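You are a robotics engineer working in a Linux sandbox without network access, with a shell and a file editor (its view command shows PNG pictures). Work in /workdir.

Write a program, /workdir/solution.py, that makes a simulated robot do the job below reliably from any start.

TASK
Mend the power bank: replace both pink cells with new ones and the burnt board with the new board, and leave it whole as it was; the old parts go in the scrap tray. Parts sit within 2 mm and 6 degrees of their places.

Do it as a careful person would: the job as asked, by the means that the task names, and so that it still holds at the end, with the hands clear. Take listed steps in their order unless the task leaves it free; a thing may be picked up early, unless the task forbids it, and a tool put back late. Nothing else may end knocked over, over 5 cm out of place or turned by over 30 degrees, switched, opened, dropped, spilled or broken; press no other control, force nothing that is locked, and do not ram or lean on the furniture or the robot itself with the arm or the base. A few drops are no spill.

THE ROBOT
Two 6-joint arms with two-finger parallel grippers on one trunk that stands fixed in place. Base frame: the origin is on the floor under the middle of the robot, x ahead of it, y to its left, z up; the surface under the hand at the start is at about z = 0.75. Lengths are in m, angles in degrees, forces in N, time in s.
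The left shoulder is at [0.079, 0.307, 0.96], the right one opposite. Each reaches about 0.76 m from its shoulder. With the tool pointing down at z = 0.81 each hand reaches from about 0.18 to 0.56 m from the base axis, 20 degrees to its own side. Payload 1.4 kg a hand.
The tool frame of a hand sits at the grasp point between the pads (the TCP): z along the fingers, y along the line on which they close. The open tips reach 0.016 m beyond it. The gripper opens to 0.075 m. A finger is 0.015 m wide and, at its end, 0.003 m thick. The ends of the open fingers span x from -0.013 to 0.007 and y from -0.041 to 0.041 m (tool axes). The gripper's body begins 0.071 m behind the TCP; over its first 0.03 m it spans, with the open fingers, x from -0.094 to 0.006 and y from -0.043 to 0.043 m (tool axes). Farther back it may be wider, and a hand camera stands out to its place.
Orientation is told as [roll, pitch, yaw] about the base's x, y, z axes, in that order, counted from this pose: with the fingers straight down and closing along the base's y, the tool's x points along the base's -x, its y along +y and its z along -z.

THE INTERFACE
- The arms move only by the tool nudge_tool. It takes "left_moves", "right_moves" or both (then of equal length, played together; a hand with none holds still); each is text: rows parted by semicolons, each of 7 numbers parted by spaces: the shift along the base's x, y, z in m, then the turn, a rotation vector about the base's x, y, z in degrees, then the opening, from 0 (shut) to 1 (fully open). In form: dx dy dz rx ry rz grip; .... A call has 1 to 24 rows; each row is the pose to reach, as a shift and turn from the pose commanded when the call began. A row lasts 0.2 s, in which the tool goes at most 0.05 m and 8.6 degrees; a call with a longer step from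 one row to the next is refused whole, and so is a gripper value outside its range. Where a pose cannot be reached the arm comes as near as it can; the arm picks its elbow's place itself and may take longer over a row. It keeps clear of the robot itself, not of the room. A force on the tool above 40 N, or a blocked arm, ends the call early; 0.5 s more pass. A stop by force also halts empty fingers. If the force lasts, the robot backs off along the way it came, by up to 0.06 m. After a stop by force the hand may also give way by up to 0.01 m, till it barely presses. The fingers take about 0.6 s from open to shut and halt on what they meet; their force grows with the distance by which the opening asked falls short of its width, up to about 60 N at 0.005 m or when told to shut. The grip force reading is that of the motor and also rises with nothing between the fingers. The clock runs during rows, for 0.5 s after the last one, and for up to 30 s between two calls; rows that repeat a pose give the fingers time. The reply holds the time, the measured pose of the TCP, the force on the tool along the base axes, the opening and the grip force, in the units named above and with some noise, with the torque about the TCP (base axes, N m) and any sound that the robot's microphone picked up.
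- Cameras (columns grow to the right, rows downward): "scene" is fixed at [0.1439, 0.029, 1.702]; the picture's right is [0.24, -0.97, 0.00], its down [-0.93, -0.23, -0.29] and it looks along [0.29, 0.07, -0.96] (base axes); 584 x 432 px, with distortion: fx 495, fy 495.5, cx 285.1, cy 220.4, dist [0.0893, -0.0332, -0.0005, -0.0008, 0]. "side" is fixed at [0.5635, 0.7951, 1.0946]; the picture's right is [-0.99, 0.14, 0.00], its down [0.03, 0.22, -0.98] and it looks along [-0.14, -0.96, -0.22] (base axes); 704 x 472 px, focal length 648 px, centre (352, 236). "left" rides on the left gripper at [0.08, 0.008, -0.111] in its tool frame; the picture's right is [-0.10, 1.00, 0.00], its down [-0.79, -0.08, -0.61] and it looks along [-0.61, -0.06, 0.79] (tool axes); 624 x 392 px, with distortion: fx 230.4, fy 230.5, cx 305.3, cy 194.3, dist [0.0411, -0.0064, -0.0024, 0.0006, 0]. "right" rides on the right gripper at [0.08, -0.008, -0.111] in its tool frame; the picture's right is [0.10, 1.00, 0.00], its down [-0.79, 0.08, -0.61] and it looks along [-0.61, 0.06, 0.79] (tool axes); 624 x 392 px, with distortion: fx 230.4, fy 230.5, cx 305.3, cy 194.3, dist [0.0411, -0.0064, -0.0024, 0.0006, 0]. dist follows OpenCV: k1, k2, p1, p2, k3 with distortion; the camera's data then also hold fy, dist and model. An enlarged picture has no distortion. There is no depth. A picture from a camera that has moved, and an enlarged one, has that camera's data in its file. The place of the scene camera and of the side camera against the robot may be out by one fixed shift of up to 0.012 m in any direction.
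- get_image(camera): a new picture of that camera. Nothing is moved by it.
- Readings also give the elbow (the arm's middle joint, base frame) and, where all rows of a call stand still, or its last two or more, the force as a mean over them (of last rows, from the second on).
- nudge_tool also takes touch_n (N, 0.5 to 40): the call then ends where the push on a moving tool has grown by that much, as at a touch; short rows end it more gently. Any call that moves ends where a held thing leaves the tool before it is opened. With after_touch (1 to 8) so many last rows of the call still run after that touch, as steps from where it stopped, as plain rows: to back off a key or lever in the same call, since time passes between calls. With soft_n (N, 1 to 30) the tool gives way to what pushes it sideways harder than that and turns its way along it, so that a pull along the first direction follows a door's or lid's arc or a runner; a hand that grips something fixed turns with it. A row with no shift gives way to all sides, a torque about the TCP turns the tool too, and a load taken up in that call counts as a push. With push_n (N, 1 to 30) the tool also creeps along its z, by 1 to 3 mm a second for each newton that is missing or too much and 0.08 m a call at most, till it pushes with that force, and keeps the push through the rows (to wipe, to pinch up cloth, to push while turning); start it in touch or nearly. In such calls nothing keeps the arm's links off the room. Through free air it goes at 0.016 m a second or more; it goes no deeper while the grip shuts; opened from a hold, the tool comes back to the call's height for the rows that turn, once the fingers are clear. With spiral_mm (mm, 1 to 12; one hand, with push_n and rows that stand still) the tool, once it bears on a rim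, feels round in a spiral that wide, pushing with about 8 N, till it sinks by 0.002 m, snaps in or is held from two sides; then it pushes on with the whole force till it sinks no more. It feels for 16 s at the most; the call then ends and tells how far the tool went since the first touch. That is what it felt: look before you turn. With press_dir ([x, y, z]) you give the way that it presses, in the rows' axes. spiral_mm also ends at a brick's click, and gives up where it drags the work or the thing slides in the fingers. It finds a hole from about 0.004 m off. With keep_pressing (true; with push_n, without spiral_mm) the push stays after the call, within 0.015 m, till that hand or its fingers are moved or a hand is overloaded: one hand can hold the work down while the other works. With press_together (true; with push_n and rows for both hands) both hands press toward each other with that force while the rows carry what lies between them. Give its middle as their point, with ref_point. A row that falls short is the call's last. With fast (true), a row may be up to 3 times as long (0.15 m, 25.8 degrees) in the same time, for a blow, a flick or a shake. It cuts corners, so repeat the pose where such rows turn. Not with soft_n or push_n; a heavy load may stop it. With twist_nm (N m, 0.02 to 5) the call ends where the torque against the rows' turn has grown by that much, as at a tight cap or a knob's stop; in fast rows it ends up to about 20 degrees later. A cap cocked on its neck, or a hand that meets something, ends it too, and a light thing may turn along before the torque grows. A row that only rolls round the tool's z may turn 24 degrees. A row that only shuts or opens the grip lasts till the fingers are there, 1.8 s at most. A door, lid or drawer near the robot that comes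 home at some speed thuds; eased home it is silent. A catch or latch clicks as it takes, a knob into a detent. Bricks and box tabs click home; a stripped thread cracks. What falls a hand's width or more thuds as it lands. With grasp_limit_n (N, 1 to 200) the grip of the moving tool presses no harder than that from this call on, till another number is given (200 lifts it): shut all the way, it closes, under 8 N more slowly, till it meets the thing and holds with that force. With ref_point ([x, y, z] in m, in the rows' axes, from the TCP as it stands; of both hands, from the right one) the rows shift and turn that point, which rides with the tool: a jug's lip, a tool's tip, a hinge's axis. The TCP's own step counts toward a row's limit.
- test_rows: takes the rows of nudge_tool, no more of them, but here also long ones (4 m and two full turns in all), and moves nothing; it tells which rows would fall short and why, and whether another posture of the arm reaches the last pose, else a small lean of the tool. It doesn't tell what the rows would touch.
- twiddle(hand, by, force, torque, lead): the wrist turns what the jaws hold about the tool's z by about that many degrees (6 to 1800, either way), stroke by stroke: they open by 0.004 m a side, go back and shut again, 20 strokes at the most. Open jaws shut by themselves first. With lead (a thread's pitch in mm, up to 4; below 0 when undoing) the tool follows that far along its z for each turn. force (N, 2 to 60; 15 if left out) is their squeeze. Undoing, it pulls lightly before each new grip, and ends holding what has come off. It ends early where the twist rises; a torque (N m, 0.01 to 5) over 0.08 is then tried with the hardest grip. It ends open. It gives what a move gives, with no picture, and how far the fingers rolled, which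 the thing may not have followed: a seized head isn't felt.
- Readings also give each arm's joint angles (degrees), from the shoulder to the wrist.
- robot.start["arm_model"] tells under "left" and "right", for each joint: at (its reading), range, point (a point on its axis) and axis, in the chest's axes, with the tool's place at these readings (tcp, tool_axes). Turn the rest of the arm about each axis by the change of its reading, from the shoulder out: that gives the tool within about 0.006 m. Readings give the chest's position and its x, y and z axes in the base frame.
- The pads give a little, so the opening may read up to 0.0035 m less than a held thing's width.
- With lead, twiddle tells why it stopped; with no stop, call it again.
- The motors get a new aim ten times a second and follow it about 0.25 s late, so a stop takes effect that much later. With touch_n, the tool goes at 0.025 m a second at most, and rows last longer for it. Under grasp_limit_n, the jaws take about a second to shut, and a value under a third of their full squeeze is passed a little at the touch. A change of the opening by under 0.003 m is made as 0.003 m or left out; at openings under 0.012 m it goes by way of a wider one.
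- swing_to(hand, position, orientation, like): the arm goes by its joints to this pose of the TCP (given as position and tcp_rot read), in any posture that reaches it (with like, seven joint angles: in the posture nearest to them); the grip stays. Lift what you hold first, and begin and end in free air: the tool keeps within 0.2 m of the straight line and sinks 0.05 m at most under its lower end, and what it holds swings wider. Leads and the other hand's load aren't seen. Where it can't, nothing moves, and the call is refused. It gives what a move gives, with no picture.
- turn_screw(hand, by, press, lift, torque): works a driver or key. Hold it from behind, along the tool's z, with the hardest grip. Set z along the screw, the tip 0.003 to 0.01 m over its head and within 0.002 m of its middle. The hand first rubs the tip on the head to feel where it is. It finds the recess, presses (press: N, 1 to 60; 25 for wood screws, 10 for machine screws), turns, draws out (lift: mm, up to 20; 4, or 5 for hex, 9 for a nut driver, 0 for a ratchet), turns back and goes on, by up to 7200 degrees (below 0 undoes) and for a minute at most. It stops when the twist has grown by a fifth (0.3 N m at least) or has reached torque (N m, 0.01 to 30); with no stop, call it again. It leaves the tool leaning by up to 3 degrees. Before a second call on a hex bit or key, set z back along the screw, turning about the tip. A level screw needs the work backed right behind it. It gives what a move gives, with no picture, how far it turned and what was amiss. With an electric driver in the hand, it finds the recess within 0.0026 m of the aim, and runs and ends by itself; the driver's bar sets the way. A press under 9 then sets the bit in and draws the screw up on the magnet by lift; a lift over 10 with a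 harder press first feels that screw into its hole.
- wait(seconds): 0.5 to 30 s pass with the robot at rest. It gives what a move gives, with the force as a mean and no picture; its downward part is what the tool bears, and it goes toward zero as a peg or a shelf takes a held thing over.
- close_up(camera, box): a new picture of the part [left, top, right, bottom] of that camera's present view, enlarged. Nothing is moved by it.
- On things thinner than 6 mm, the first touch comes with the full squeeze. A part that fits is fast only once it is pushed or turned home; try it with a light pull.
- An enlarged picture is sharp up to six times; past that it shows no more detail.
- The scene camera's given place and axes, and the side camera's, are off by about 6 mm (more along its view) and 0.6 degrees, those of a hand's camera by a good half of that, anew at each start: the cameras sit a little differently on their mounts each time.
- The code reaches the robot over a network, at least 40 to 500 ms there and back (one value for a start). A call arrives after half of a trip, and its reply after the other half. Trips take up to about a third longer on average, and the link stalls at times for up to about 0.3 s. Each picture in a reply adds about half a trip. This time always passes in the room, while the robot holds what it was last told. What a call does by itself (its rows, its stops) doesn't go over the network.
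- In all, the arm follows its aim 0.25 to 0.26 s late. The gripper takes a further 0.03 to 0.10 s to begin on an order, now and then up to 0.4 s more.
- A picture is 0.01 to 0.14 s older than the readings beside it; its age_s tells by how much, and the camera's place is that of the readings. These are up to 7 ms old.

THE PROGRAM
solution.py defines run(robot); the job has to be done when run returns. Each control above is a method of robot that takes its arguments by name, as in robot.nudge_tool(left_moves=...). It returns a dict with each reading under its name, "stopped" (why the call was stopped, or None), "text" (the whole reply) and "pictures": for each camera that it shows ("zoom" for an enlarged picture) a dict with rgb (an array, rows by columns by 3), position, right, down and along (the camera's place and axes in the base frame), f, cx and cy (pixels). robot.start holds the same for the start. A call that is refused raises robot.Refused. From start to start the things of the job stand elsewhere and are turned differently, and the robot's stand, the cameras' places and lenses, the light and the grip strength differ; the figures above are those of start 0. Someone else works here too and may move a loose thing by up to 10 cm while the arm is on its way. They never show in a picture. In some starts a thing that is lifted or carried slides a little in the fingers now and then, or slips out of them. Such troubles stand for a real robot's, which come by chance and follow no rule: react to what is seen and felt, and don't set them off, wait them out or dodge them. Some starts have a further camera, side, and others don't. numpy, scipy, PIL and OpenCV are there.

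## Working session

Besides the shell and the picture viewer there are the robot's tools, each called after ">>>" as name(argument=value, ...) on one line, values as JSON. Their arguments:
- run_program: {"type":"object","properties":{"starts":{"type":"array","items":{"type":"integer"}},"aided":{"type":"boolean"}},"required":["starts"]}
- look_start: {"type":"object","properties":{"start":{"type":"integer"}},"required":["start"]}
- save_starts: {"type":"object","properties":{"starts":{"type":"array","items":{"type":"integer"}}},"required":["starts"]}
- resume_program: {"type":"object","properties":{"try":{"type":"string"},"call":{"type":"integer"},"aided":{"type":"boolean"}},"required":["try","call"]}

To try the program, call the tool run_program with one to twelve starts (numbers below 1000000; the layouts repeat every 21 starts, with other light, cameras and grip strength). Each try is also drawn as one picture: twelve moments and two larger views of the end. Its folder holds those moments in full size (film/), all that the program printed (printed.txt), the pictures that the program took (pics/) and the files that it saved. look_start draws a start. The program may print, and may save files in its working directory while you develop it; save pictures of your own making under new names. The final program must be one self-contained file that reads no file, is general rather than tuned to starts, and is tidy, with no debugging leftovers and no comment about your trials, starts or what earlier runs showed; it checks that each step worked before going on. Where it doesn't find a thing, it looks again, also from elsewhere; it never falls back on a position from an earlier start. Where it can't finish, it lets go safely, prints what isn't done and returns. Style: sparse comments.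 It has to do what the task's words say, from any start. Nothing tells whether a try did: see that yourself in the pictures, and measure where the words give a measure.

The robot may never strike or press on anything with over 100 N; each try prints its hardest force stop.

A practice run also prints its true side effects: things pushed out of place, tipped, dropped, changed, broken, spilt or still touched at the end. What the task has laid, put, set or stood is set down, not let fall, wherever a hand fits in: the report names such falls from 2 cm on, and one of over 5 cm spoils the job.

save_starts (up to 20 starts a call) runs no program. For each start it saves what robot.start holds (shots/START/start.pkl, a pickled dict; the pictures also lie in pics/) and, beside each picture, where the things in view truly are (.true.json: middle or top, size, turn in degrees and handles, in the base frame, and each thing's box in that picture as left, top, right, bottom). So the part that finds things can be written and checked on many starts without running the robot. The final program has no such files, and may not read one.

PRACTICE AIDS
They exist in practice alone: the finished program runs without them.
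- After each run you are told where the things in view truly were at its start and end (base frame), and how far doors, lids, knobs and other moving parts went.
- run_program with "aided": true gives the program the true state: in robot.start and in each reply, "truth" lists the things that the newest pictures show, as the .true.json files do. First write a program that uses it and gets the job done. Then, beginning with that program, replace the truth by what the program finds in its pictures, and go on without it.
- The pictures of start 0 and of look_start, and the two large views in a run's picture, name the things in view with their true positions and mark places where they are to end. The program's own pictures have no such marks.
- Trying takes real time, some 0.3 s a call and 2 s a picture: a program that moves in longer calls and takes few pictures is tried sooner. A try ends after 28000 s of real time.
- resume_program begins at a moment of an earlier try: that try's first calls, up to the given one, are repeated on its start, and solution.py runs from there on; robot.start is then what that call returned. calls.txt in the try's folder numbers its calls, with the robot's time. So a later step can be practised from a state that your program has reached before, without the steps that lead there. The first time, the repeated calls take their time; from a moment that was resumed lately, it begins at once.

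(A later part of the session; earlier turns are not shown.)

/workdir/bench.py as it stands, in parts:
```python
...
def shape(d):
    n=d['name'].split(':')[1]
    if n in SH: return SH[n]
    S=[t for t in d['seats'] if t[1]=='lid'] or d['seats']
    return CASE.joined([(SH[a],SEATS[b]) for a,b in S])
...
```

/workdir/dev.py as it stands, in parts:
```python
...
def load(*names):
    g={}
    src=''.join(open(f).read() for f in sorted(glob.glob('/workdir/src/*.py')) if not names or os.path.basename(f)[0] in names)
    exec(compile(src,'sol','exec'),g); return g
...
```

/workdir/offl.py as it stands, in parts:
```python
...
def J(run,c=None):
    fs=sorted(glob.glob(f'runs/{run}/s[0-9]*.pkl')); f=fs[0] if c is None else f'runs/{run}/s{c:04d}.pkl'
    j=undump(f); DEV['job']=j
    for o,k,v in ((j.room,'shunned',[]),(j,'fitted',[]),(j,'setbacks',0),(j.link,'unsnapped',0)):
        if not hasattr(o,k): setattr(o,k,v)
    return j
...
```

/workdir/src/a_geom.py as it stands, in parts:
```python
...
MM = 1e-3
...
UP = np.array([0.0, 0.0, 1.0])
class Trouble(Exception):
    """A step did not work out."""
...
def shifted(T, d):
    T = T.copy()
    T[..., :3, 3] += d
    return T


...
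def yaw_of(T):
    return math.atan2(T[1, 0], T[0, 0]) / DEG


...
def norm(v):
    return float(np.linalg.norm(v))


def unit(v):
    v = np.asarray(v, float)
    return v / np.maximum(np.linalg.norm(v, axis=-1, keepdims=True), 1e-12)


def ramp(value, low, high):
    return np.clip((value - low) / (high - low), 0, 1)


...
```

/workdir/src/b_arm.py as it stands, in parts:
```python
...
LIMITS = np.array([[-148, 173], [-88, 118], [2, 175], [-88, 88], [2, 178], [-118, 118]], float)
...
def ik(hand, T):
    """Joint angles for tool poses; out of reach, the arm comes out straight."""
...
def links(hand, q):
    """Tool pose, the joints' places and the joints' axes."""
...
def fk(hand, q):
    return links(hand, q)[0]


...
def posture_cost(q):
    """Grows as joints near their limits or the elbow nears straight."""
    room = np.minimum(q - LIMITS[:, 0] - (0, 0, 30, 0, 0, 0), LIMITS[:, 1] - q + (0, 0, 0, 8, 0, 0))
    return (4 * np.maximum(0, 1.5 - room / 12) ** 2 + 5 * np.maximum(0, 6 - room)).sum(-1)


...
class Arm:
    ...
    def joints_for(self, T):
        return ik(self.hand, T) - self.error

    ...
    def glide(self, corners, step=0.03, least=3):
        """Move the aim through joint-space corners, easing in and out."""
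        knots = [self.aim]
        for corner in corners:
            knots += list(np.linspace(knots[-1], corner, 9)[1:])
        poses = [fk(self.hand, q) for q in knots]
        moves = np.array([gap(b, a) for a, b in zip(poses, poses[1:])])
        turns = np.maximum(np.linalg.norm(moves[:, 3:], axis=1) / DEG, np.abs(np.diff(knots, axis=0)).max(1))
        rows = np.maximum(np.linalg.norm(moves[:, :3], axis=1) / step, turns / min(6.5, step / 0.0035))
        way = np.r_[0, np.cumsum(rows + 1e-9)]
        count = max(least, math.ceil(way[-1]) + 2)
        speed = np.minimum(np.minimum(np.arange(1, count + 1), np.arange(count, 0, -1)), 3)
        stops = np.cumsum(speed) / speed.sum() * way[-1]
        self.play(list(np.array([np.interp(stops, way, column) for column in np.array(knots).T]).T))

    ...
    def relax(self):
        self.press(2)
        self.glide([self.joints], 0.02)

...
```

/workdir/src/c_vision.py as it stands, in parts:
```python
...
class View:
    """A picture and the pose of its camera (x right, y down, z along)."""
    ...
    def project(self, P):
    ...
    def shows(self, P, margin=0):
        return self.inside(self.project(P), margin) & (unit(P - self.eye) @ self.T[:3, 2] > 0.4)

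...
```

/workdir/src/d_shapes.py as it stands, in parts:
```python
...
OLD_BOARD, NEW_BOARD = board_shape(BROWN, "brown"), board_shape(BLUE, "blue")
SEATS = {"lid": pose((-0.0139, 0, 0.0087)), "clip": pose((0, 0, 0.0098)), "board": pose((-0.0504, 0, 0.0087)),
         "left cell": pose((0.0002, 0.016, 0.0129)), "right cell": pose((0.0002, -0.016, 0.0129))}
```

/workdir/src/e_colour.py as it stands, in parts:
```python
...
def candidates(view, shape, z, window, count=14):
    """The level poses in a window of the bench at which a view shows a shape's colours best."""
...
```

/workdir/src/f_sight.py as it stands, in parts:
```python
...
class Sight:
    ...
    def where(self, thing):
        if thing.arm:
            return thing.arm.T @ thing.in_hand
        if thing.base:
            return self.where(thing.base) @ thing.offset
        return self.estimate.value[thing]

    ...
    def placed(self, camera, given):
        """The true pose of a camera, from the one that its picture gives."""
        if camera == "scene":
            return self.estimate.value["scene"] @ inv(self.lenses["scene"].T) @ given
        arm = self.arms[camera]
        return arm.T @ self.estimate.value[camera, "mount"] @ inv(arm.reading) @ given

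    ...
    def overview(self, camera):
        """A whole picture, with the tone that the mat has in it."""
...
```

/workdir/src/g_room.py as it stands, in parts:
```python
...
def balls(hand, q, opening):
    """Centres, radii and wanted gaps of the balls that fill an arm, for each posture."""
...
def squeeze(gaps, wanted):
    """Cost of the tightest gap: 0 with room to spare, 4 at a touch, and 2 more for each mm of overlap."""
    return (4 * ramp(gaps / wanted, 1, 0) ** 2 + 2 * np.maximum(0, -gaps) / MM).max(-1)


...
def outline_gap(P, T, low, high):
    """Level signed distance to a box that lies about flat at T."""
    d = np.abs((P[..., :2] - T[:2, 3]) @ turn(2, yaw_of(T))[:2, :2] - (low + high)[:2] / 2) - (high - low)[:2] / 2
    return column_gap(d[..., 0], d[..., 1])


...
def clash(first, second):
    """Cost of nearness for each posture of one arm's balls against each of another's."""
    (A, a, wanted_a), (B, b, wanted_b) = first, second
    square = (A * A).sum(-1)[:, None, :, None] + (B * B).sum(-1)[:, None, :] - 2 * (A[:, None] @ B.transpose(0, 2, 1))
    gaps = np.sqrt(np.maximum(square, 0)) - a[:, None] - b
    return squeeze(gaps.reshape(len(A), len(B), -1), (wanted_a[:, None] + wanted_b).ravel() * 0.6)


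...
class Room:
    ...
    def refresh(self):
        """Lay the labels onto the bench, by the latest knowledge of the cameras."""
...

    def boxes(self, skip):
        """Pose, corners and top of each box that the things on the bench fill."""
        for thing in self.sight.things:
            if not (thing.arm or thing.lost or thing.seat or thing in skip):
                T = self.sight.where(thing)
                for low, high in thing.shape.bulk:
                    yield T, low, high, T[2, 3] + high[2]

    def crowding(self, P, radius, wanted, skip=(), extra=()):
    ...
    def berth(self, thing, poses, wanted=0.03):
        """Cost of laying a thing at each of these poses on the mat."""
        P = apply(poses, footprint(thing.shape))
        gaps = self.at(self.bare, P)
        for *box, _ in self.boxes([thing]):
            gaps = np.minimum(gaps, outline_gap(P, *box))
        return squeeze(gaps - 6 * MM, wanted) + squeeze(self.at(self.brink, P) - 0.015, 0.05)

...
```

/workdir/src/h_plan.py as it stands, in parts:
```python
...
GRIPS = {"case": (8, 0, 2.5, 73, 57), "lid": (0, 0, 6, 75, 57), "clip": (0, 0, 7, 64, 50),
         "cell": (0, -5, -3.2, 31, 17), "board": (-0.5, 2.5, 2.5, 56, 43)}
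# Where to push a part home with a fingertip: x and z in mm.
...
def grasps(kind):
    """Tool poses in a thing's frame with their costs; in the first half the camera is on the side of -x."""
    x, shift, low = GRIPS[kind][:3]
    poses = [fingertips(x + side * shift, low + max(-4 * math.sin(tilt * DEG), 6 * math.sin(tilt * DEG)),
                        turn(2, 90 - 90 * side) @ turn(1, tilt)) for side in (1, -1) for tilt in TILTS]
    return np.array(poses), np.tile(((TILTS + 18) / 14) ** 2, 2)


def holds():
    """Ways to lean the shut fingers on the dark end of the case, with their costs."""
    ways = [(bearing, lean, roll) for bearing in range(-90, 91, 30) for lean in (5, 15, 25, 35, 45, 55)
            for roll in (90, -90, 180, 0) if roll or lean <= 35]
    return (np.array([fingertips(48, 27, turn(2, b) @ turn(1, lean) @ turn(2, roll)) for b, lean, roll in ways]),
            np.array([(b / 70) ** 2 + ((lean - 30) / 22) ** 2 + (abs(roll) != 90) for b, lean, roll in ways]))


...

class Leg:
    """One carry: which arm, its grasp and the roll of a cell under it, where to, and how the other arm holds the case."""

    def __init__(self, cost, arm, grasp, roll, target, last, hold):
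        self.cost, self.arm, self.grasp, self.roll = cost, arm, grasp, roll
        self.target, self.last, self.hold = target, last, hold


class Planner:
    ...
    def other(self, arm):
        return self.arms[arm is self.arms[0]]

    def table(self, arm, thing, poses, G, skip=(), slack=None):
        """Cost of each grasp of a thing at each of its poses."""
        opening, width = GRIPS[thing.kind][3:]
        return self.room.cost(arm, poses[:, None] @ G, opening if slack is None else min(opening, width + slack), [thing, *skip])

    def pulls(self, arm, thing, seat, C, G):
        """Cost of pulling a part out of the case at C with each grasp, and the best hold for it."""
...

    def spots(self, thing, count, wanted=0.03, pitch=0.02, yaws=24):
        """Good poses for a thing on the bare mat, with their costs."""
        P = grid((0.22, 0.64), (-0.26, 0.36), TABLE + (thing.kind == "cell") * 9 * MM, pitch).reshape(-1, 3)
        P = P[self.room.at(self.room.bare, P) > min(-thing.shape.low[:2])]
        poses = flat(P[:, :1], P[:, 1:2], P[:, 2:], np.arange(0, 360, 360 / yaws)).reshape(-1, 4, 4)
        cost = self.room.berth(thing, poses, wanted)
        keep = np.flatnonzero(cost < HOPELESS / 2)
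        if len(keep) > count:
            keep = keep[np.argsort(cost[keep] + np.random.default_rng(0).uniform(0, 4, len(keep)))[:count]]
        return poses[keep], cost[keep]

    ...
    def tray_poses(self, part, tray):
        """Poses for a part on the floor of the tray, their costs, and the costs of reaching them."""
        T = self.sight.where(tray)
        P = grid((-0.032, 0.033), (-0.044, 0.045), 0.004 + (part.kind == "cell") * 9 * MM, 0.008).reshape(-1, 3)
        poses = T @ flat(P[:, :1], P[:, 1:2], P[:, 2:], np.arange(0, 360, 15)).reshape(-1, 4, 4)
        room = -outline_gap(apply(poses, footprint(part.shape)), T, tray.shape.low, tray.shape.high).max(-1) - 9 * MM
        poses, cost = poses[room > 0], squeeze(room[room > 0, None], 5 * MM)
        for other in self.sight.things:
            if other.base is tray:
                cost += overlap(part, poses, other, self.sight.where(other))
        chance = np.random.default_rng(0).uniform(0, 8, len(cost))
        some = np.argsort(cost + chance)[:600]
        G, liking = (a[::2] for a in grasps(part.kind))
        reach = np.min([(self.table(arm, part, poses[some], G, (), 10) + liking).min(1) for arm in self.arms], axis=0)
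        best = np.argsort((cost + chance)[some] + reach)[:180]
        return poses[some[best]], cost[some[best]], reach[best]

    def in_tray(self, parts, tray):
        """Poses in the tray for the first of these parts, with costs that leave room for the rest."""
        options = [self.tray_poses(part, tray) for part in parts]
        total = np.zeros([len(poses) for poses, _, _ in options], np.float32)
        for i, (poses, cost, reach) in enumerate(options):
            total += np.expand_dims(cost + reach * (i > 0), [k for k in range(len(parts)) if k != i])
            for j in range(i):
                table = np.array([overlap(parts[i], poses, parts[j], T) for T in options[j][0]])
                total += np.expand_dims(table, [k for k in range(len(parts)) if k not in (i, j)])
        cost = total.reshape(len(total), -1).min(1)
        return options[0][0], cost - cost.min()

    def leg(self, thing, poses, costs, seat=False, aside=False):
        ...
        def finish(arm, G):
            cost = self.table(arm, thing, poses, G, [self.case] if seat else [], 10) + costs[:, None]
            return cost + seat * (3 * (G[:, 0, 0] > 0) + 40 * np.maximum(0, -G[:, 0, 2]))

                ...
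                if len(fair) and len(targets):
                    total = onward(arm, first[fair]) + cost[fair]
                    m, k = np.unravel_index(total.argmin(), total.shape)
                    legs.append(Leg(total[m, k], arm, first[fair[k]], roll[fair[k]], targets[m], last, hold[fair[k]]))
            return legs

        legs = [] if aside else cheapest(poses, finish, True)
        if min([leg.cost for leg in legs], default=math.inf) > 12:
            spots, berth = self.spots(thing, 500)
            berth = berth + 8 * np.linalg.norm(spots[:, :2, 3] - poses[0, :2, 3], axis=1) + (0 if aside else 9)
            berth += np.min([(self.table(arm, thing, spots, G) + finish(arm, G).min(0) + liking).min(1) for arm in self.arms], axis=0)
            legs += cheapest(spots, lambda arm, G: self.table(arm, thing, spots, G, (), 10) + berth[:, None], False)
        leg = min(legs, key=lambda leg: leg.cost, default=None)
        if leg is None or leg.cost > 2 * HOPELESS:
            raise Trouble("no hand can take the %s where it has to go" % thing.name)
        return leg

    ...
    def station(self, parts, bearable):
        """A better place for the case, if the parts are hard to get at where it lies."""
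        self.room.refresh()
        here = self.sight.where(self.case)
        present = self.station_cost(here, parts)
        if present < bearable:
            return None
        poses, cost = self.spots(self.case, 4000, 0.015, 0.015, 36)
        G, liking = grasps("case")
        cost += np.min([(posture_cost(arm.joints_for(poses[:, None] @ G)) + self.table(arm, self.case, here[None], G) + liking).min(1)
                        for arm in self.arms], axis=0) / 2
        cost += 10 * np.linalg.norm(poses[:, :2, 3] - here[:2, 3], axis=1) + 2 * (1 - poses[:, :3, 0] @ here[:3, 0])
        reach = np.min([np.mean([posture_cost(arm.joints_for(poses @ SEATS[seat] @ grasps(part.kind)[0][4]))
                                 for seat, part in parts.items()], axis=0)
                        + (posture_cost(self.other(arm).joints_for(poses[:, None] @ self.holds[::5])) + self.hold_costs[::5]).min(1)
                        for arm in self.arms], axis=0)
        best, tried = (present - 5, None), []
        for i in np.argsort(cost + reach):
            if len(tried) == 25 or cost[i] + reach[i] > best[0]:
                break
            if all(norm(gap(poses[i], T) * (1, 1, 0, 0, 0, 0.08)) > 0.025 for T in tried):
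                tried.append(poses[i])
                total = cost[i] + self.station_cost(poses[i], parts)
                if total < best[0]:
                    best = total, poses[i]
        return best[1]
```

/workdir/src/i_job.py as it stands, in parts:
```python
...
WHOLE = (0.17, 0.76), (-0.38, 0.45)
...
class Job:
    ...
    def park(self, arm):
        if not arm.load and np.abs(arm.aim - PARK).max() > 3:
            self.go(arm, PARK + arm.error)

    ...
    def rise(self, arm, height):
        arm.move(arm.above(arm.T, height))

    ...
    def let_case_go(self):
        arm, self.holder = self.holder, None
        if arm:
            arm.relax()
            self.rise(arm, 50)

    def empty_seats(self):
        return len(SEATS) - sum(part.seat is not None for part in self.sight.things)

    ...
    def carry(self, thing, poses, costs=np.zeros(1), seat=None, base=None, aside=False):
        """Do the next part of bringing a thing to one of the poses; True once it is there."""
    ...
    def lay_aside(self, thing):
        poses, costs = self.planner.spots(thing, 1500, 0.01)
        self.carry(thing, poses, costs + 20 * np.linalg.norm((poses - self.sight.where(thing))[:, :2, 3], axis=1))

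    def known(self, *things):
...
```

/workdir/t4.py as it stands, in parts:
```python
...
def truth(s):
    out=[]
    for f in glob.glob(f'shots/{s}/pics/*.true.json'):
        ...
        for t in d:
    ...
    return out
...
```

```bash
cd /workdir; cat offl.py; cat lg sm; ls runs | tail -15; nproc
```

```text
# offline: load a state dump with the current sources
from dev import *
import types
G={'__name__':'sol'}
import glob
exec(''.join(open(f).read() for f in sorted(glob.glob('src/*.py')))+open('devhook.py').read(),G)
globals().update({k:G[k] for k in G if not k.startswith('__')})
def J(run,c=None):
    fs=sorted(glob.glob(f'runs/{run}/s[0-9]*.pkl')); f=fs[0] if c is None else f'runs/{run}/s{c:04d}.pkl'
    j=undump(f); DEV['job']=j
    for o,k,v in ((j.room,'shunned',[]),(j,'fitted',[]),(j,'setbacks',0),(j.link,'unsnapped',0)):
        if not hasattr(o,k): setattr(o,k,v)
    return j
def F(run,i):
    d=undump(f'runs/{run}/f{i:04d}.pkl'); v=d['v']; v.rgb=cv2.imdecode(v.rgb,1).astype(np.float32)
    d['full']=d['shape']
    if d['shape'] is CASE:
        sh=[s for s in d['seats'] if s[1]=='lid'] or d['seats']; d['full']=CASE.joined([(a,SEATS[b]) for a,b in sh])
    return d
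def fits(pat,what):
    import re
    for lg in sorted(glob.glob(f'runs/{pat}/log.txt')):
        for l in open(lg):
            m=re.match(r'    f(\d+) (\w) (.*) (-?\d\.\d\d) (\d+) ',l)
            if m and re.search(what,m[3]): yield lg.split('/')[1],int(m[1]),m[2],m[3],float(m[4])
#!/bin/sh
# lg run [from] [n] : log without fits
grep -v "^    f[0-9]\|^    wait" runs/$1/log.txt | tail -n +${2:-1} | head -${3:-40} | cut -c1-190
#!/bin/sh
# sm runprefix : troubles per run
for d in $(ls -d runs/$1_start* | sort -t t -k3 -n); do echo "== $d: $(grep -c '^P[IU][CL]' $d/log.txt) picks, $(grep -c 'TRUE' $d/log.txt) puts"; grep -n '!!\|Traceback\|Error\|^FIND\|^PUSH_AG\|^LAY' $d/log.txt | head -${2:-8} | cut -c1-130; done
033_start1
033_start3
033_start4
033_start5
033_start6
034_start0
034_start1
034_start10
034_start11
034_start2
034_start3
034_start5
034_start6
034_start7
034_start8
2
```

```bash
cd /workdir && ./sm 034 6; grep -n -B8 -A8 "meet the other" runs/034_start11/log.txt | grep -v "^[0-9]*-    f[0-9]" | cut -c1-220 | head -40
```

```text
== runs/034_start0: 17 picks, 3 puts
316:  !! c555 the cell clip is not to be seen
318:FIND c555 cell clip
331:  !! c577 the fingers do not get down beside the cell clip
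343:  !! c600 the fingers missed the cell clip
350:  !! c607 the cell clip is not to be seen
352:FIND c607 cell clip
== runs/034_start1: 10 picks, 5 puts
154:PUSH_AGAIN c270 new cell
== runs/034_start2: 12 picks, 5 puts
153:PUSH_AGAIN c246 new cell
234:  !! c392 the fingers missed the burnt board
283:FIND c480 new board
== runs/034_start3: 10 picks, 5 puts
== runs/034_start5: 15 picks, 5 puts
80:  !! c141 the left arm was stopped: out of reach
92:  !! c159 the left arm was stopped: out of reach
== runs/034_start6: 13 picks, 5 puts
== runs/034_start7: 12 picks, 5 puts
258:  !! c459 something is in the way of the burnt board
== runs/034_start8: 16 picks, 5 puts
== runs/034_start10: 14 picks, 5 puts
43:  !! c74 no hand can take the lid where it has to go
45:  !! c75 no hand can take the lid where it has to go
47:  !! c75 no hand can take the lid where it has to go
49:LAY_ASIDE c75 lid
104:  !! c187 no hand can take the pink cell where it has to go
106:  !! c188 no hand can take the pink cell where it has to go
== runs/034_start11: 11 picks, 5 puts
111:  !! c192 the right arm was stopped: out of reach
230:  !! c393 the fingers missed the burnt board
103-  >> c175 nudge_tool  the right forearm leant on something, up to 5 N
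107-  down [ 0.5 0.1 0.7 0.1 -0.1 -0.1] q [ 38. 47. 88. 49. 55. -94.] F [-0.1 -0.5 -1.5]
108-  grip 0 -> 16.8
109-  >> c188 nudge_tool  heard: pop
110:  >> c191 nudge_tool  right hand out of reach, approached as far as the arm can: row 4 (row 4: the arm would meet the other arm; short by 0.006 m and 1.0 degrees)
111-  !! c192 the right arm was stopped: out of reach
112-RECOVER c192
113:  >> c193 nudge_tool  left hand out of reach, approached as far as the arm can: row 2 (row 2: the arm would meet the other arm; short by 0.005 m and 0.0 degrees)
114-SET_DOWN c195 pink cell  scrap tray
115-  way right cost 0.0 top 372
116-  way left cost 0.0 top 88
119-    wait
```

```bash
cd /workdir && sed -n 88,113p runs/034_start11/log.txt | grep -v "^    f[0-9]" | cut -c1-200; grep -h ">>" runs/034_*/log.txt | sed 's/c[0-9]* //; s/[0-9.]* N/N/; s/row [0-9]*//g; s/short by.*//' | sort | uniq -c | sort -rn | head -20
cat > /tmp/a.py <<'E'
from offl import *
import re
j=J('034_start11',192) if 0 else None
print(sorted(glob.glob('runs/034_start11/s0*.pkl'))[:12])
E
PYTHONPATH=. python3 /tmp/a.py
```

```text
  grip 60 -> 60.1
PULL_OUT c154 pink cell [left cost 8.3 A tilt -35 roll 0 last [530. -20.] -17]
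HOLD_CASE c154 right  
  way left cost 0.0 top 372
  way right cost 0.0 top 365
    wait
  down [-0.6 0.5 -1.9 0.2 0.1 0.1] q [ 43. 18. 133. 15. 95. 109.] F [ 1. 1.5 -4.1]
  press 18  -> [-2.2 -3.4 -2.6 -0.6 0.5 -0. ] over 75
  way left cost 0.0 top 359
  >> c173 nudge_tool  the right forearm leant on something, up to 7 N
  >> c175 nudge_tool  the right forearm leant on something, up to 5 N
  down [ 0.5 0.1 0.7 0.1 -0.1 -0.1] q [ 38. 47. 88. 49. 55. -94.] F [-0.1 -0.5 -1.5]
  grip 0 -> 16.8
  >> c188 nudge_tool  heard: pop
  >> c191 nudge_tool  right hand out of reach, approached as far as the arm can: row 4 (row 4: the arm would meet the other arm; short by 0.006 m and 1.0 degrees)
  !! c192 the right arm was stopped: out of reach
RECOVER c192
  >> c193 nudge_tool  left hand out of reach, approached as far as the arm can: row 2 (row 2: the arm would meet the other arm; short by 0.005 m and 0.0 degrees)
     48   >> nudge_tool  heard: snap
     46   >> nudge_tool  heard: pop
      2   >> nudge_tool  the right forearm leant on something, up to N
      2   >> nudge_tool  left hand out of reach, approached as far as the arm can:  (: joint 4 at its end (1 is at the shoulder); 
      2   >> nudge_tool  heard: pop, pop
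      1   >> nudge_tool  right hand out of reach, approached as far as the arm can:  (: the arm would meet the other arm; 
      1   >> nudge_tool  left hand out of reach, approached as far as the arm can:  (: the arm would meet the other arm; Traceback (most recent call last):
  File "/tmp/a.py", line 1, in <module>
    from offl import *
  File "/workdir/offl.py", line 2, in <module>
    from dev import *
  File "/workdir/dev.py", line 6, in <module>
    import numpy as np, cv2
ModuleNotFoundError: No module named 'cv2'
```

```bash
cd /workdir && echo $PYTHONPATH; sed -n 96,106p runs/034_start11/log.txt | cut -c1-150; sed -n 168,176p runs/034_start11/calls.txt | cut -c1-200; ls runs/034_start11/pics | sed -n 1,400p | grep -v json | awk 'NR>60 && NR<75'
```

```text
    f52 r m:power bank 0.88 510 [ 0.1 0.2 0.9 0.4 -0.1 0. ]
    f53 r m:power bank 0.85 491 [ 0.3 -0.1 0. 0.3 0. -0. ]
  down [-0.6 0.5 -1.9 0.2 0.1 0.1] q [ 43. 18. 133. 15. 95. 109.] F [ 1. 1.5 -4.1]
  press 18  -> [-2.2 -3.4 -2.6 -0.6 0.5 -0. ] over 75
  way left cost 0.0 top 359
  >> c173 nudge_tool  the right forearm leant on something, up to 7 N
    f54 l m:power bank 0.85 542 [ 1.3 0.9 0.3 0.1 -0.1 -1.7]
  >> c175 nudge_tool  the right forearm leant on something, up to 5 N
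    f55 l m:power bank 0.86 513 [ 0.2 0.1 0.2 0.2 0.1 -0. ]
    f56 l m:power bank 0.81 465 [ 0.4 0.4 -0.1 0. 0. 0.2]
    f57 l m:power bank 0.83 420 [0.4 0.1 0.2 0.1 0.1 0.1]
168 259.8 s nudge_tool
169 261.3 s nudge_tool
170 262.6 s nudge_tool
171 265.1 s nudge_tool
172 269.5 s nudge_tool
173 271.6 s nudge_tool
174 271.8 s close_up
175 274.2 s nudge_tool
176 274.4 s close_up
234_zoom.png
236_zoom.png
238_zoom.png
252_zoom.png
255_zoom.png
258_zoom.png
261_zoom.png
268_zoom.png
272_zoom.png
274_zoom.png
276_zoom.png
278_zoom.png
281_zoom.png
284_zoom.png
```

```bash
cd /workdir && ls runs/034_start11/pics | head -8; ls runs/034_start11/film; python3 - <<'E'
from offl import *
j=J('034_start11',154)
s=j.sight
C=s.where(j.case); print(C[:3,3],yaw_of(C))
qr=np.array([43,18,133,15,95,109.]); ql=np.array([38,47,88,49,55,-94.])
R,Lh=s.arms['right'],s.arms['left']
T=fk('left',ql+Lh.error)
for h in (0,30,60):
    q=ik('left',shifted(T,UP*h*MM))
    A,a,_=balls('left',q,31); B,b,_=balls('right',qr+R.error,0)
    g=np.linalg.norm(A[:,None]-B,axis=-1)-a[:,None]-b
    o=np.dstack(np.unravel_index(np.argsort(g.ravel())[:5],g.shape))[0]
    print(h,[(i,k,round(g[i,k]*1e3)) for i,k in o], A[o[0][0]]*1e3,B[o[0][1]]*1e3)
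print(len(A),links('right',qr)[1]*1e3,links('left',ql)[1]*1e3)
E
```

```text
000_left.json
000_left.png
000_right.json
000_right.png
000_scene.json
000_scene.png
000_side.json
000_side.png
00_0s.png
01_34s.png
02_74s.png
03_97s.png
04_140s.png
05_205s.png
06_289s.png
07_403s.png
08_557s.png
09_651s.png
10_761s.png
11_884s.png
[ 0.3 -0.   0.7] -130.34712045909203
0 [(np.int64(25), np.int64(32), 7), (np.int64(23), np.int64(32), 9), (np.int64(24), np.int64(32), 14), (np.int64(11), np.int64(32), 14), (np.int64(23), np.int64(9), 16)] [346.1 -16.8 884.5] [311.3 -51.9 883.6]
30 [(np.int64(23), np.int64(32), 5), (np.int64(11), np.int64(32), 10), (np.int64(11), np.int64(29), 13), (np.int64(25), np.int64(32), 16), (np.int64(23), np.int64(35), 19)] [314.2 -13.3 893. ] [311.3 -51.9 883.6]
60 [(np.int64(25), np.int64(39), 11), (np.int64(26), np.int64(39), 15), (np.int64(11), np.int64(39), 18), (np.int64(20), np.int64(32), 18), (np.int64(24), np.int64(39), 19)] [346.1 -16.8 944.5] [310.  -68.  967.2]
48 [[  60.  -300.   960. ]
 [  74.6 -286.4  960. ]
 [ 134.3 -230.7 1211.1]
 [ 259.5 -113.9 1025.9]
 [ 272.6 -101.7  954.1]
 [ 272.6 -101.7  954.1]] [[  60.   300.   960. ]
 [  75.8  287.7  960. ]
 [ 227.9  168.8 1140. ]
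 [ 397.8   36.  1009.3]
 [ 393.8   39.2  935.5]
 [ 393.8   39.2  935.5]]
```

View /workdir/runs/034_start11/film/06_289s.png

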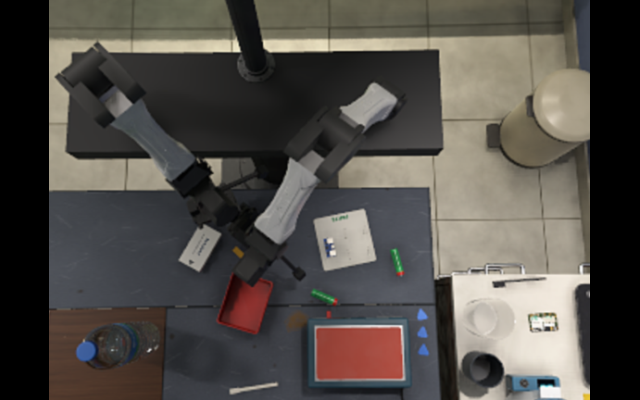

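```bash
cd /workdir && python3 - <<'E'
import re
def sub(f,a,b,n=1):
    s=open(f).read(); assert s.count(a)>=1,(f,a); open(f,'w').write(s.replace(a,b,n))
# 1 berth
sub('src/g_room.py','''    def boxes(self, skip):
        """Pose, corners and top of each box that the things on the bench fill."""
        for thing in self.sight.things:
            if not (thing.arm or thing.lost or thing.seat or thing in skip):
                T = self.sight.where(thing)
                for low, high in thing.shape.bulk:
                    yield T, low, high, T[2, 3] + high[2]
''','''    def lying(self, skip):
        """The things on the bench, with their poses."""
        return [(thing, self.sight.where(thing)) for thing in self.sight.things
                if not (thing.arm or thing.lost or thing.seat or thing in skip)]

    def boxes(self, skip):
        """Pose, corners and top of each box that the things on the bench fill."""
        return [(T, low, high, T[2, 3] + high[2]) for thing, T in self.lying(skip) for low, high in thing.shape.bulk]
''')
sub('src/g_room.py','''        for *box, _ in self.boxes([thing]):
            gaps = np.minimum(gaps, outline_gap(P, *box))
''','''        for other, T in self.lying([thing]):
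            gaps = np.minimum(gaps, outline_gap(P, T, other.shape.low, other.shape.high))
''')
# 4 clash
sub('src/g_room.py','''    gaps = np.sqrt(np.maximum(square, 0)) - a[:, None] - b
    return squeeze(gaps.reshape(len(A), len(B), -1), (wanted_a[:, None] + wanted_b).ravel() * 0.6)
''','''    wanted = wanted_a[:, None] + wanted_b
    gaps = np.sqrt(np.maximum(square, 0)) - a[:, None] - b - ramp(wanted, 0.012, 0.04) * 0.016
    return squeeze(gaps.reshape(len(A), len(B), -1), wanted.ravel() * 0.6)
''')
# 3
sub('src/h_plan.py','"board": (-0.5, 2.5, 2.5, 56, 43)','"board": (-0.5, 2.5, 3.3, 56, 43)')
# 2
sub('src/h_plan.py','''    def spots(self, thing, count, wanted=0.03, pitch=0.02, yaws=24):
        """Good poses for a thing on the bare mat, with their costs."""''','''    def spots(self, thing, count, rank, wanted=0.03, pitch=0.02, yaws=24):
        """Good poses for a thing on the bare mat, with their costs; rank is a quick further cost to sift them by."""''')
sub('src/h_plan.py','''        if len(keep) > count:
            keep = keep[np.argsort(cost[keep] + np.random.default_rng(0).uniform(0, 4, len(keep)))[:count]]
        return''','''        if not len(keep):
            raise Trouble("there is no room for the %s" % thing.name)
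        keep = keep[np.argsort(cost[keep] + rank(poses[keep]) + np.random.default_rng(0).uniform(0, 4, len(keep)))[:count]]
        return''')
sub('src/h_plan.py','''            spots, berth = self.spots(thing, 500)
            berth = berth + 8 * np.linalg.norm(spots[:, :2, 3] - poses[0, :2, 3], axis=1) + (0 if aside else 9)
            berth += np.min([(self.table(arm, thing, spots, G) + finish(arm, G).min(0) + liking).min(1) for arm in self.arms], axis=0)
''','''            seconds = [(arm, G, finish(arm, G).min(0) + liking) for arm in self.arms]
            spots, berth = self.spots(thing, 500, lambda P: reach(P, firsts) + reach(P, seconds) + 8 * apart(P, poses[0]))
            berth += 8 * apart(spots, poses[0]) + (0 if aside else 9)
            berth += np.min([(self.table(arm, thing, spots, G) + cost).min(1) for arm, G, cost in seconds], axis=0)
''')
sub('src/h_plan.py','''class Leg:''','''def apart(poses, T):
    return np.linalg.norm(poses[..., :2, 3] - T[:2, 3], axis=-1)


def reach(poses, options):
    """A quick cost of reaching a thing at each pose, with the best of these arms, their grasps and the grasps' costs."""
    return np.min([(posture_cost(arm.joints_for(poses[:, None] @ G[best])) + cost[best]).min(1)
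                   for arm, G, cost, *_ in options for best in [np.argsort(cost)[:8]]], axis=0)


class Leg:''')
sub('src/h_plan.py','''        poses, cost = self.spots(self.case, 4000, 0.015, 0.015, 36)
        G, liking = grasps("case")
        cost += np.min([(posture_cost(arm.joints_for(poses[:, None] @ G)) + self.table(arm, self.case, here[None], G) + liking).min(1)
                        for arm in self.arms], axis=0) / 2
        cost += 10 * np.linalg.norm(poses[:, :2, 3] - here[:2, 3], axis=1) + 2 * (1 - poses[:, :3, 0] @ here[:3, 0])
        reach = np.min([np.mean([posture_cost(arm.joints_for(poses @ SEATS[seat] @ grasps(part.kind)[0][4]))
                                 for seat, part in parts.items()], axis=0)
                        + (posture_cost(self.other(arm).joints_for(poses[:, None] @ self.holds[::5])) + self.hold_costs[::5]).min(1)
                        for arm in self.arms], axis=0)
        best, tried = (present - 5, None), []
        for i in np.argsort(cost + reach):
            if len(tried) == 25 or cost[i] + reach[i] > best[0]:
                break
''','''        G, liking = grasps("case")
        carriers = [(arm, G, self.table(arm, self.case, here[None], G)[0] + liking) for arm in self.arms]

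        def moving(poses):
            return reach(poses, carriers) / 2 + 10 * apart(poses, here) + 2 * (1 - poses[:, :3, 0] @ here[:3, 0])

        poses, cost = self.spots(self.case, 4000, moving, 0.015, 0.015, 36)
        cost += moving(poses)
        least = cost + np.min([
            np.mean([posture_cost(arm.joints_for(poses @ SEATS[seat] @ grasps(part.kind)[0][4]))
                     for seat, part in parts.items()], axis=0)
            + (posture_cost(self.other(arm).joints_for(poses[:, None] @ self.holds[::5])) + self.hold_costs[::5]).min(1)
            for arm in self.arms], axis=0)
        best, tried = (present - 5, None), []
        for i in np.argsort(least):
            if len(tried) == 25 or least[i] > best[0]:
                break
''')
sub('src/h_plan.py','''        reach = np.min([(self.table(arm, part, poses[some], G, (), 10) + liking).min(1) for arm in self.arms], axis=0)
        best = np.argsort((cost + chance)[some] + reach)[:180]
        return poses[some[best]], cost[some[best]], reach[best]
''','''        access = np.min([(self.table(arm, part, poses[some], G, (), 10) + liking).min(1) for arm in self.arms], axis=0)
        best = np.argsort((cost + chance)[some] + access)[:180]
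        return poses[some[best]], cost[some[best]], access[best]
''')
sub('src/h_plan.py','''(poses, cost, reach) in enumerate(options):
            total += np.expand_dims(cost + reach * (i > 0)''','''(poses, cost, access) in enumerate(options):
            total += np.expand_dims(cost + access * (i > 0)''')
sub('src/i_job.py','''        poses, costs = self.planner.spots(thing, 1500, 0.01)
        self.carry(thing, poses, costs + 20 * np.linalg.norm((poses - self.sight.where(thing))[:, :2, 3], axis=1))
''','''        here = self.sight.where(thing)
        poses, costs = self.planner.spots(thing, 1500, lambda poses: 20 * apart(poses, here), 0.01)
        self.carry(thing, poses, costs + 20 * apart(poses, here))
''')
E
cat > t5.py <<'E'
# costs and arm gaps of the pulls in earlier runs, with the current sources
from offl import *
import re,sys,time
for lg in sorted(glob.glob(f'runs/{sys.argv[1]}_start*/log.txt')):
    run=lg.split('/')[1]; out=[]
    for m in re.finditer(r'^PULL_OUT c(\d+) (.*?) \[(\w+) cost ([\d.]+)',open(lg).read(),re.M):
        try: j=J(run,int(m[1]))
        except FileNotFoundError: continue
        p=j.planner; j.room.refresh(); C=j.sight.where(j.case)
        th=[t for t in [j.lid,j.clip,*j.old.values()] if t.seat and t.name==m[2]][0]
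        Gs,lk=grasps(th.kind); best=None
        for arm in j.arms:
            c,h=p.pulls(arm,th,th.seat,C,Gs); c=c+lk; k=c.argmin()
            if best is None or c[k]<best[0]: best=c[k],arm,Gs[k],h[k]
        c,arm,g,h=best; o=p.other(arm)
        A,a,w=balls(arm.hand,ik(arm.hand,np.array([shifted(C@SEATS[th.seat]@g,UP*z) for z in (0,.03,.06)])),GRIPS[th.kind][3]); B,b,v=balls(o.hand,ik(o.hand,C@h),0)
        gp=np.linalg.norm(A[:,:,None]-B,axis=-1)-a[:,None]-b
        out.append('%s %.0f/%.0f g%.0f,%.0f'%(th.kind,float(m[4]),c,gp.min()*1e3,gp[:,24:,24:].min()*1e3))
    print(run,*out,sep=' | ')
E
time python3 t5.py 034
```

```text
034_start0 | lid 3/3 g29,43 | clip 5/6 g15,30 | cell 3/4 g21,32 | cell 5/4 g21,32 | board 1/1 g37,44
034_start1 | lid 6/3 g29,39 | clip 5/6 g31,44 | cell 4/5 g29,40 | cell 6/4 g28,36 | board 4/5 g30,38
034_start10 | lid 4/2 g36,46 | clip 2/2 g31,44 | cell 16/2 g28,35 | cell 17/2 g28,35 | board 16/1 g37,44
034_start11 | lid 6/6 g25,25 | clip 6/9 g9,34 | cell 8/11 g15,19 | cell 5/3 g24,34 | board 3/4 g29,43 | board 6/7 g10,18
034_start2 | lid 3/2 g29,39 | clip 3/4 g32,48 | cell 2/3 g28,35 | cell 3/2 g28,36 | board 5/2 g30,38 | board 12/2 g34,42
034_start3 | lid 3/3 g26,46 | clip 4/4 g24,44 | cell 4/4 g29,38 | cell 2/2 g28,36 | board 9/1 g30,38
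034_start5 | lid 5/4 g29,39 | clip 5/7 g15,26 | clip 13/15 g15,26 | clip 18/23 g23,37 | cell 5/9 g16,20 | cell 11/10 g38,50 | board 7/12 g19,22
034_start6 | lid 4/3 g29,43 | clip 5/7 g15,30 | cell 3/5 g21,32 | cell 3/5 g21,32 | board 1/1 g37,44
034_start7 | lid 1/1 g36,46 | clip 2/2 g31,44 | cell 1/1 g28,35 | cell 3/1 g28,35 | board 13/1 g43,47
034_start8 | lid 2/1 g36,46 | clip 3/2 g31,44 | cell 13/1 g28,35 | cell 13/1 g28,35 | board 13/1 g43,47
real	0m5.204s
user	0m3.989s
sys	0m1.353s
```

```bash
cd /workdir && python3 - <<'E'
def sub(f,a,b,n=1):
    s=open(f).read(); assert s.count(a)>=1,(f,a); open(f,'w').write(s.replace(a,b,n))
sub('src/b_arm.py','''    return (4 * np.maximum(0, 1.5 - room / 12) ** 2 + 5 * np.maximum(0, 6 - room)).sum(-1)''',
'''    return (4 * np.maximum(0, 1.5 - room / 12) ** 2 + 5 * np.maximum(0, 6 - room) + 8 * np.maximum(0, q - LIMITS[:, 1])).sum(-1)''')
sub('src/b_arm.py','''            knots += list(np.linspace(knots[-1], corner, 9)[1:])''','''            knots += list(np.linspace(knots[-1], np.clip(corner, *LIMITS.T), 9)[1:])''')
sub('src/i_job.py','''            arm.relax()
            self.rise(arm, 50)

    def empty_seats''','''            arm.relax()
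            self.rise(arm, 18)
            self.park(arm)

    def empty_seats''')
E
sed -n 1,25p t4.py; ls shots; ls runs/034_start2/pics | grep scene; cat runs/034_start2/pics/*scene.json | head -c 600
```

```text
from dev import *
def truth(s):
    out=[]
    for f in glob.glob(f'shots/{s}/pics/*.true.json'):
        d=json.load(open(f)); d=d if isinstance(d,list) else d['things']
        for t in d:
            k=(t['name'],tuple(t.get('centre',t.get('top',()))))
            if k not in [(o['name'],tuple(o.get('centre',o.get('top',())))) for o in out]: out.append(t)
    return out
if __name__=='__main__':
    ims=[]; names=set()
    for s in range(20):
        T=truth(s)
        im=np.full((400,480,3),255,np.uint8)
        px=lambda x,y:(int(240-y*450),int(390-x*450))
        for sg in (1,-1):
            cv2.circle(im,px(.06,.3*sg),int(.52*450),(200,200,200),1); cv2.circle(im,px(.06,.3*sg),8,(0,0,0),-1)
        for t in T:
            names.add(t['name'])
            if 'centre' not in t or 'size' not in t: continue
            col={'power bank case':(0,0,0),'red scrap tray':(0,0,255),'new green cell':(0,160,0),'new board':(255,0,0),'large water bottle':(255,0,255),'white spares tray':(150,150,150)}.get(t['name'],(0,180,220))
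            if t['name'] in('white power bank lid','burnt board'): continue
            c,sn=np.cos(np.radians(t['yaw'])),np.sin(np.radians(t['yaw'])); a,b=t['size'][0]/2,t['size'][1]/2
            P=[px(t['centre'][0]+c*u-sn*v,t['centre'][1]+sn*u+c*v) for u,v in((a,b),(-a,b),(-a,-b),(a,-b))]
            cv2.polylines(im,[np.array(P)],True,col,1); cv2.line(im,P[0],P[3],col,3)
0
1
10
11
12
13
14
15
16
17
18
19
2
3
4
5
6
7
8
9
000_scene.json
000_scene.png
013_scene.json
013_scene.png
539_scene.json
539_scene.png
{"position": [0.5544, -0.1586, 1.5983], "right": [0.6836, 0.7298, 0.0], "down": [0.6778, -0.6349, -0.3707], "along": [-0.2705, 0.2534, -0.9288], "f": 560.7, "cx": 285.1, "cy": 220.4, "fy": 561.2, "dist": [0.0893, -0.0332, -0.0005, -0.0008, 0], "model": "radial", "age_s": 0.035}{"position": [0.5544, -0.1586, 1.5983], "right": [0.6836, 0.7298, 0.0], "down": [0.6778, -0.6349, -0.3707], "along": [-0.2705, 0.2534, -0.9288], "f": 560.7, "cx": 285.1, "cy": 220.4, "fy": 561.2, "dist": [0.0893, -0.0332, -0.0005, -0.0008, 0], "model": "radial", "age_s": 0.043}{"position": [0.5544, -0.1586, 1.5983], "rig
```

>>> save_starts(starts=[21,22,23,24,25,26,27,28,29,30,31,32,33,34,35,36,37,38,39,40])

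```text
shots/21: start.pkl, pics/000_scene.true.json, pics/000_right.true.json, pics/000_left.true.json, pics/000_side.true.json
shots/22: start.pkl, pics/000_scene.true.json, pics/000_right.true.json, pics/000_left.true.json, pics/000_side.true.json
shots/23: start.pkl, pics/000_scene.true.json, pics/000_right.true.json, pics/000_left.true.json, pics/000_side.true.json
shots/24: start.pkl, pics/000_scene.true.json, pics/000_right.true.json, pics/000_left.true.json, pics/000_side.true.json
shots/25: start.pkl, pics/000_scene.true.json, pics/000_right.true.json, pics/000_left.true.json, pics/000_side.true.json
shots/26: start.pkl, pics/000_scene.true.json, pics/000_right.true.json, pics/000_left.true.json, pics/000_side.true.json
shots/27: start.pkl, pics/000_scene.true.json, pics/000_right.true.json, pics/000_left.true.json, pics/000_side.true.json
shots/28: start.pkl, pics/000_scene.true.json, pics/000_right.true.json, pics/000_left.true.json, pics/000_side.true.json
shots/29: start.pkl, pics/000_scene.true.json, pics/000_right.true.json, pics/000_left.true.json, pics/000_side.true.json
shots/30: start.pkl, pics/000_scene.true.json, pics/000_right.true.json, pics/000_left.true.json, pics/000_side.true.json
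shots/31: start.pkl, pics/000_scene.true.json, pics/000_right.true.json, pics/000_left.true.json, pics/000_side.true.json
shots/32: start.pkl, pics/000_scene.true.json, pics/000_right.true.json, pics/000_left.true.json, pics/000_side.true.json
shots/33: start.pkl, pics/000_scene.true.json, pics/000_right.true.json, pics/000_left.true.json, pics/000_side.true.json
shots/34: start.pkl, pics/000_scene.true.json, pics/000_right.true.json, pics/000_left.true.json, pics/000_side.true.json
shots/35: start.pkl, pics/000_scene.true.json, pics/000_right.true.json, pics/000_left.true.json, pics/000_side.true.json
shots/36: start.pkl, pics/000_scene.true.json, pics/000_right.true.json, pics/000_left.true.json, pics/000_side.true.json
shots/37: start.pkl, pics/000_scene.true.json, pics/000_right.true.json, pics/000_left.true.json, pics/000_side.true.json
shots/38: start.pkl, pics/000_scene.true.json, pics/000_right.true.json, pics/000_left.true.json, pics/000_side.true.json
shots/39: start.pkl, pics/000_scene.true.json, pics/000_right.true.json, pics/000_left.true.json, pics/000_side.true.json
shots/40: start.pkl, pics/000_scene.true.json, pics/000_right.true.json, pics/000_left.true.json, pics/000_side.true.json
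```

```bash
cd /workdir && cat > t6.py <<'E'
# rank of the true place among the colour candidates, scene pictures of the saved starts
from offl import *
import t4,sys
class Rb:
    def __init__(s,st): s.start=st
def sight_of(n):
    st=pickle.load(open(f'shots/{n}/start.pkl','rb')); s=Sight(Rb(st))
    s.snap=lambda cam,points=None,margin=0: (lambda v:(setattr(v,'T',s.placed(cam,v.given)),v)[1])(View(st['pictures'][cam],cam))
    return s
def visible(s,v,p):
    if not v.shows(p,10): return False
    for arm in s.arms.values():
        C,r,_=balls(arm.hand,arm.q,75); d=unit(p-v.eye)
        if (np.linalg.norm(np.cross(C-v.eye,d),axis=1)<r+.03).any(): return False
    return True
def groups(c):
    out=[]
    for T in c:
        if all(norm((T-o)[:2,3])>=.025 for o in out): out.append(T)
    return out
ALL=list(range(20))+list(range(21,41))
if __name__=='__main__':
    ims=[]
    for n in ALL:
        s=sight_of(n); v=s.overview('scene'); t=[t for t in t4.truth(n) if t['name']=='new board']
        if not t: continue
        p=np.array(t[0]['centre'])
        if not visible(s,v,p): continue
        u=v.project(p).astype(int); im=cv2.resize(v.rgb[max(0,u[1]-22):u[1]+22,max(0,u[0]-22):u[0]+22],(132,132),interpolation=cv2.INTER_CUBIC)
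        g=groups(candidates(v,NEW_BOARD,.756,WHOLE,30)); r=[i for i,T in enumerate(g) if norm(T[:2,3]-p[:2])<.025]
        im=np.clip(im,0,255).astype(np.uint8).copy(); cv2.putText(im,'%d r%s'%(n,r[:1]),(2,12),0,.45,(255,0,0)); ims.append(im)
    ims+=[0*ims[0]]*(-len(ims)%9)
    cv2.imwrite('v/a.png',np.vstack([np.hstack(ims[i:i+9]) for i in range(0,len(ims),9)])[:,:,::-1])
E
python3 t6.py
```

```text
(no output)
```

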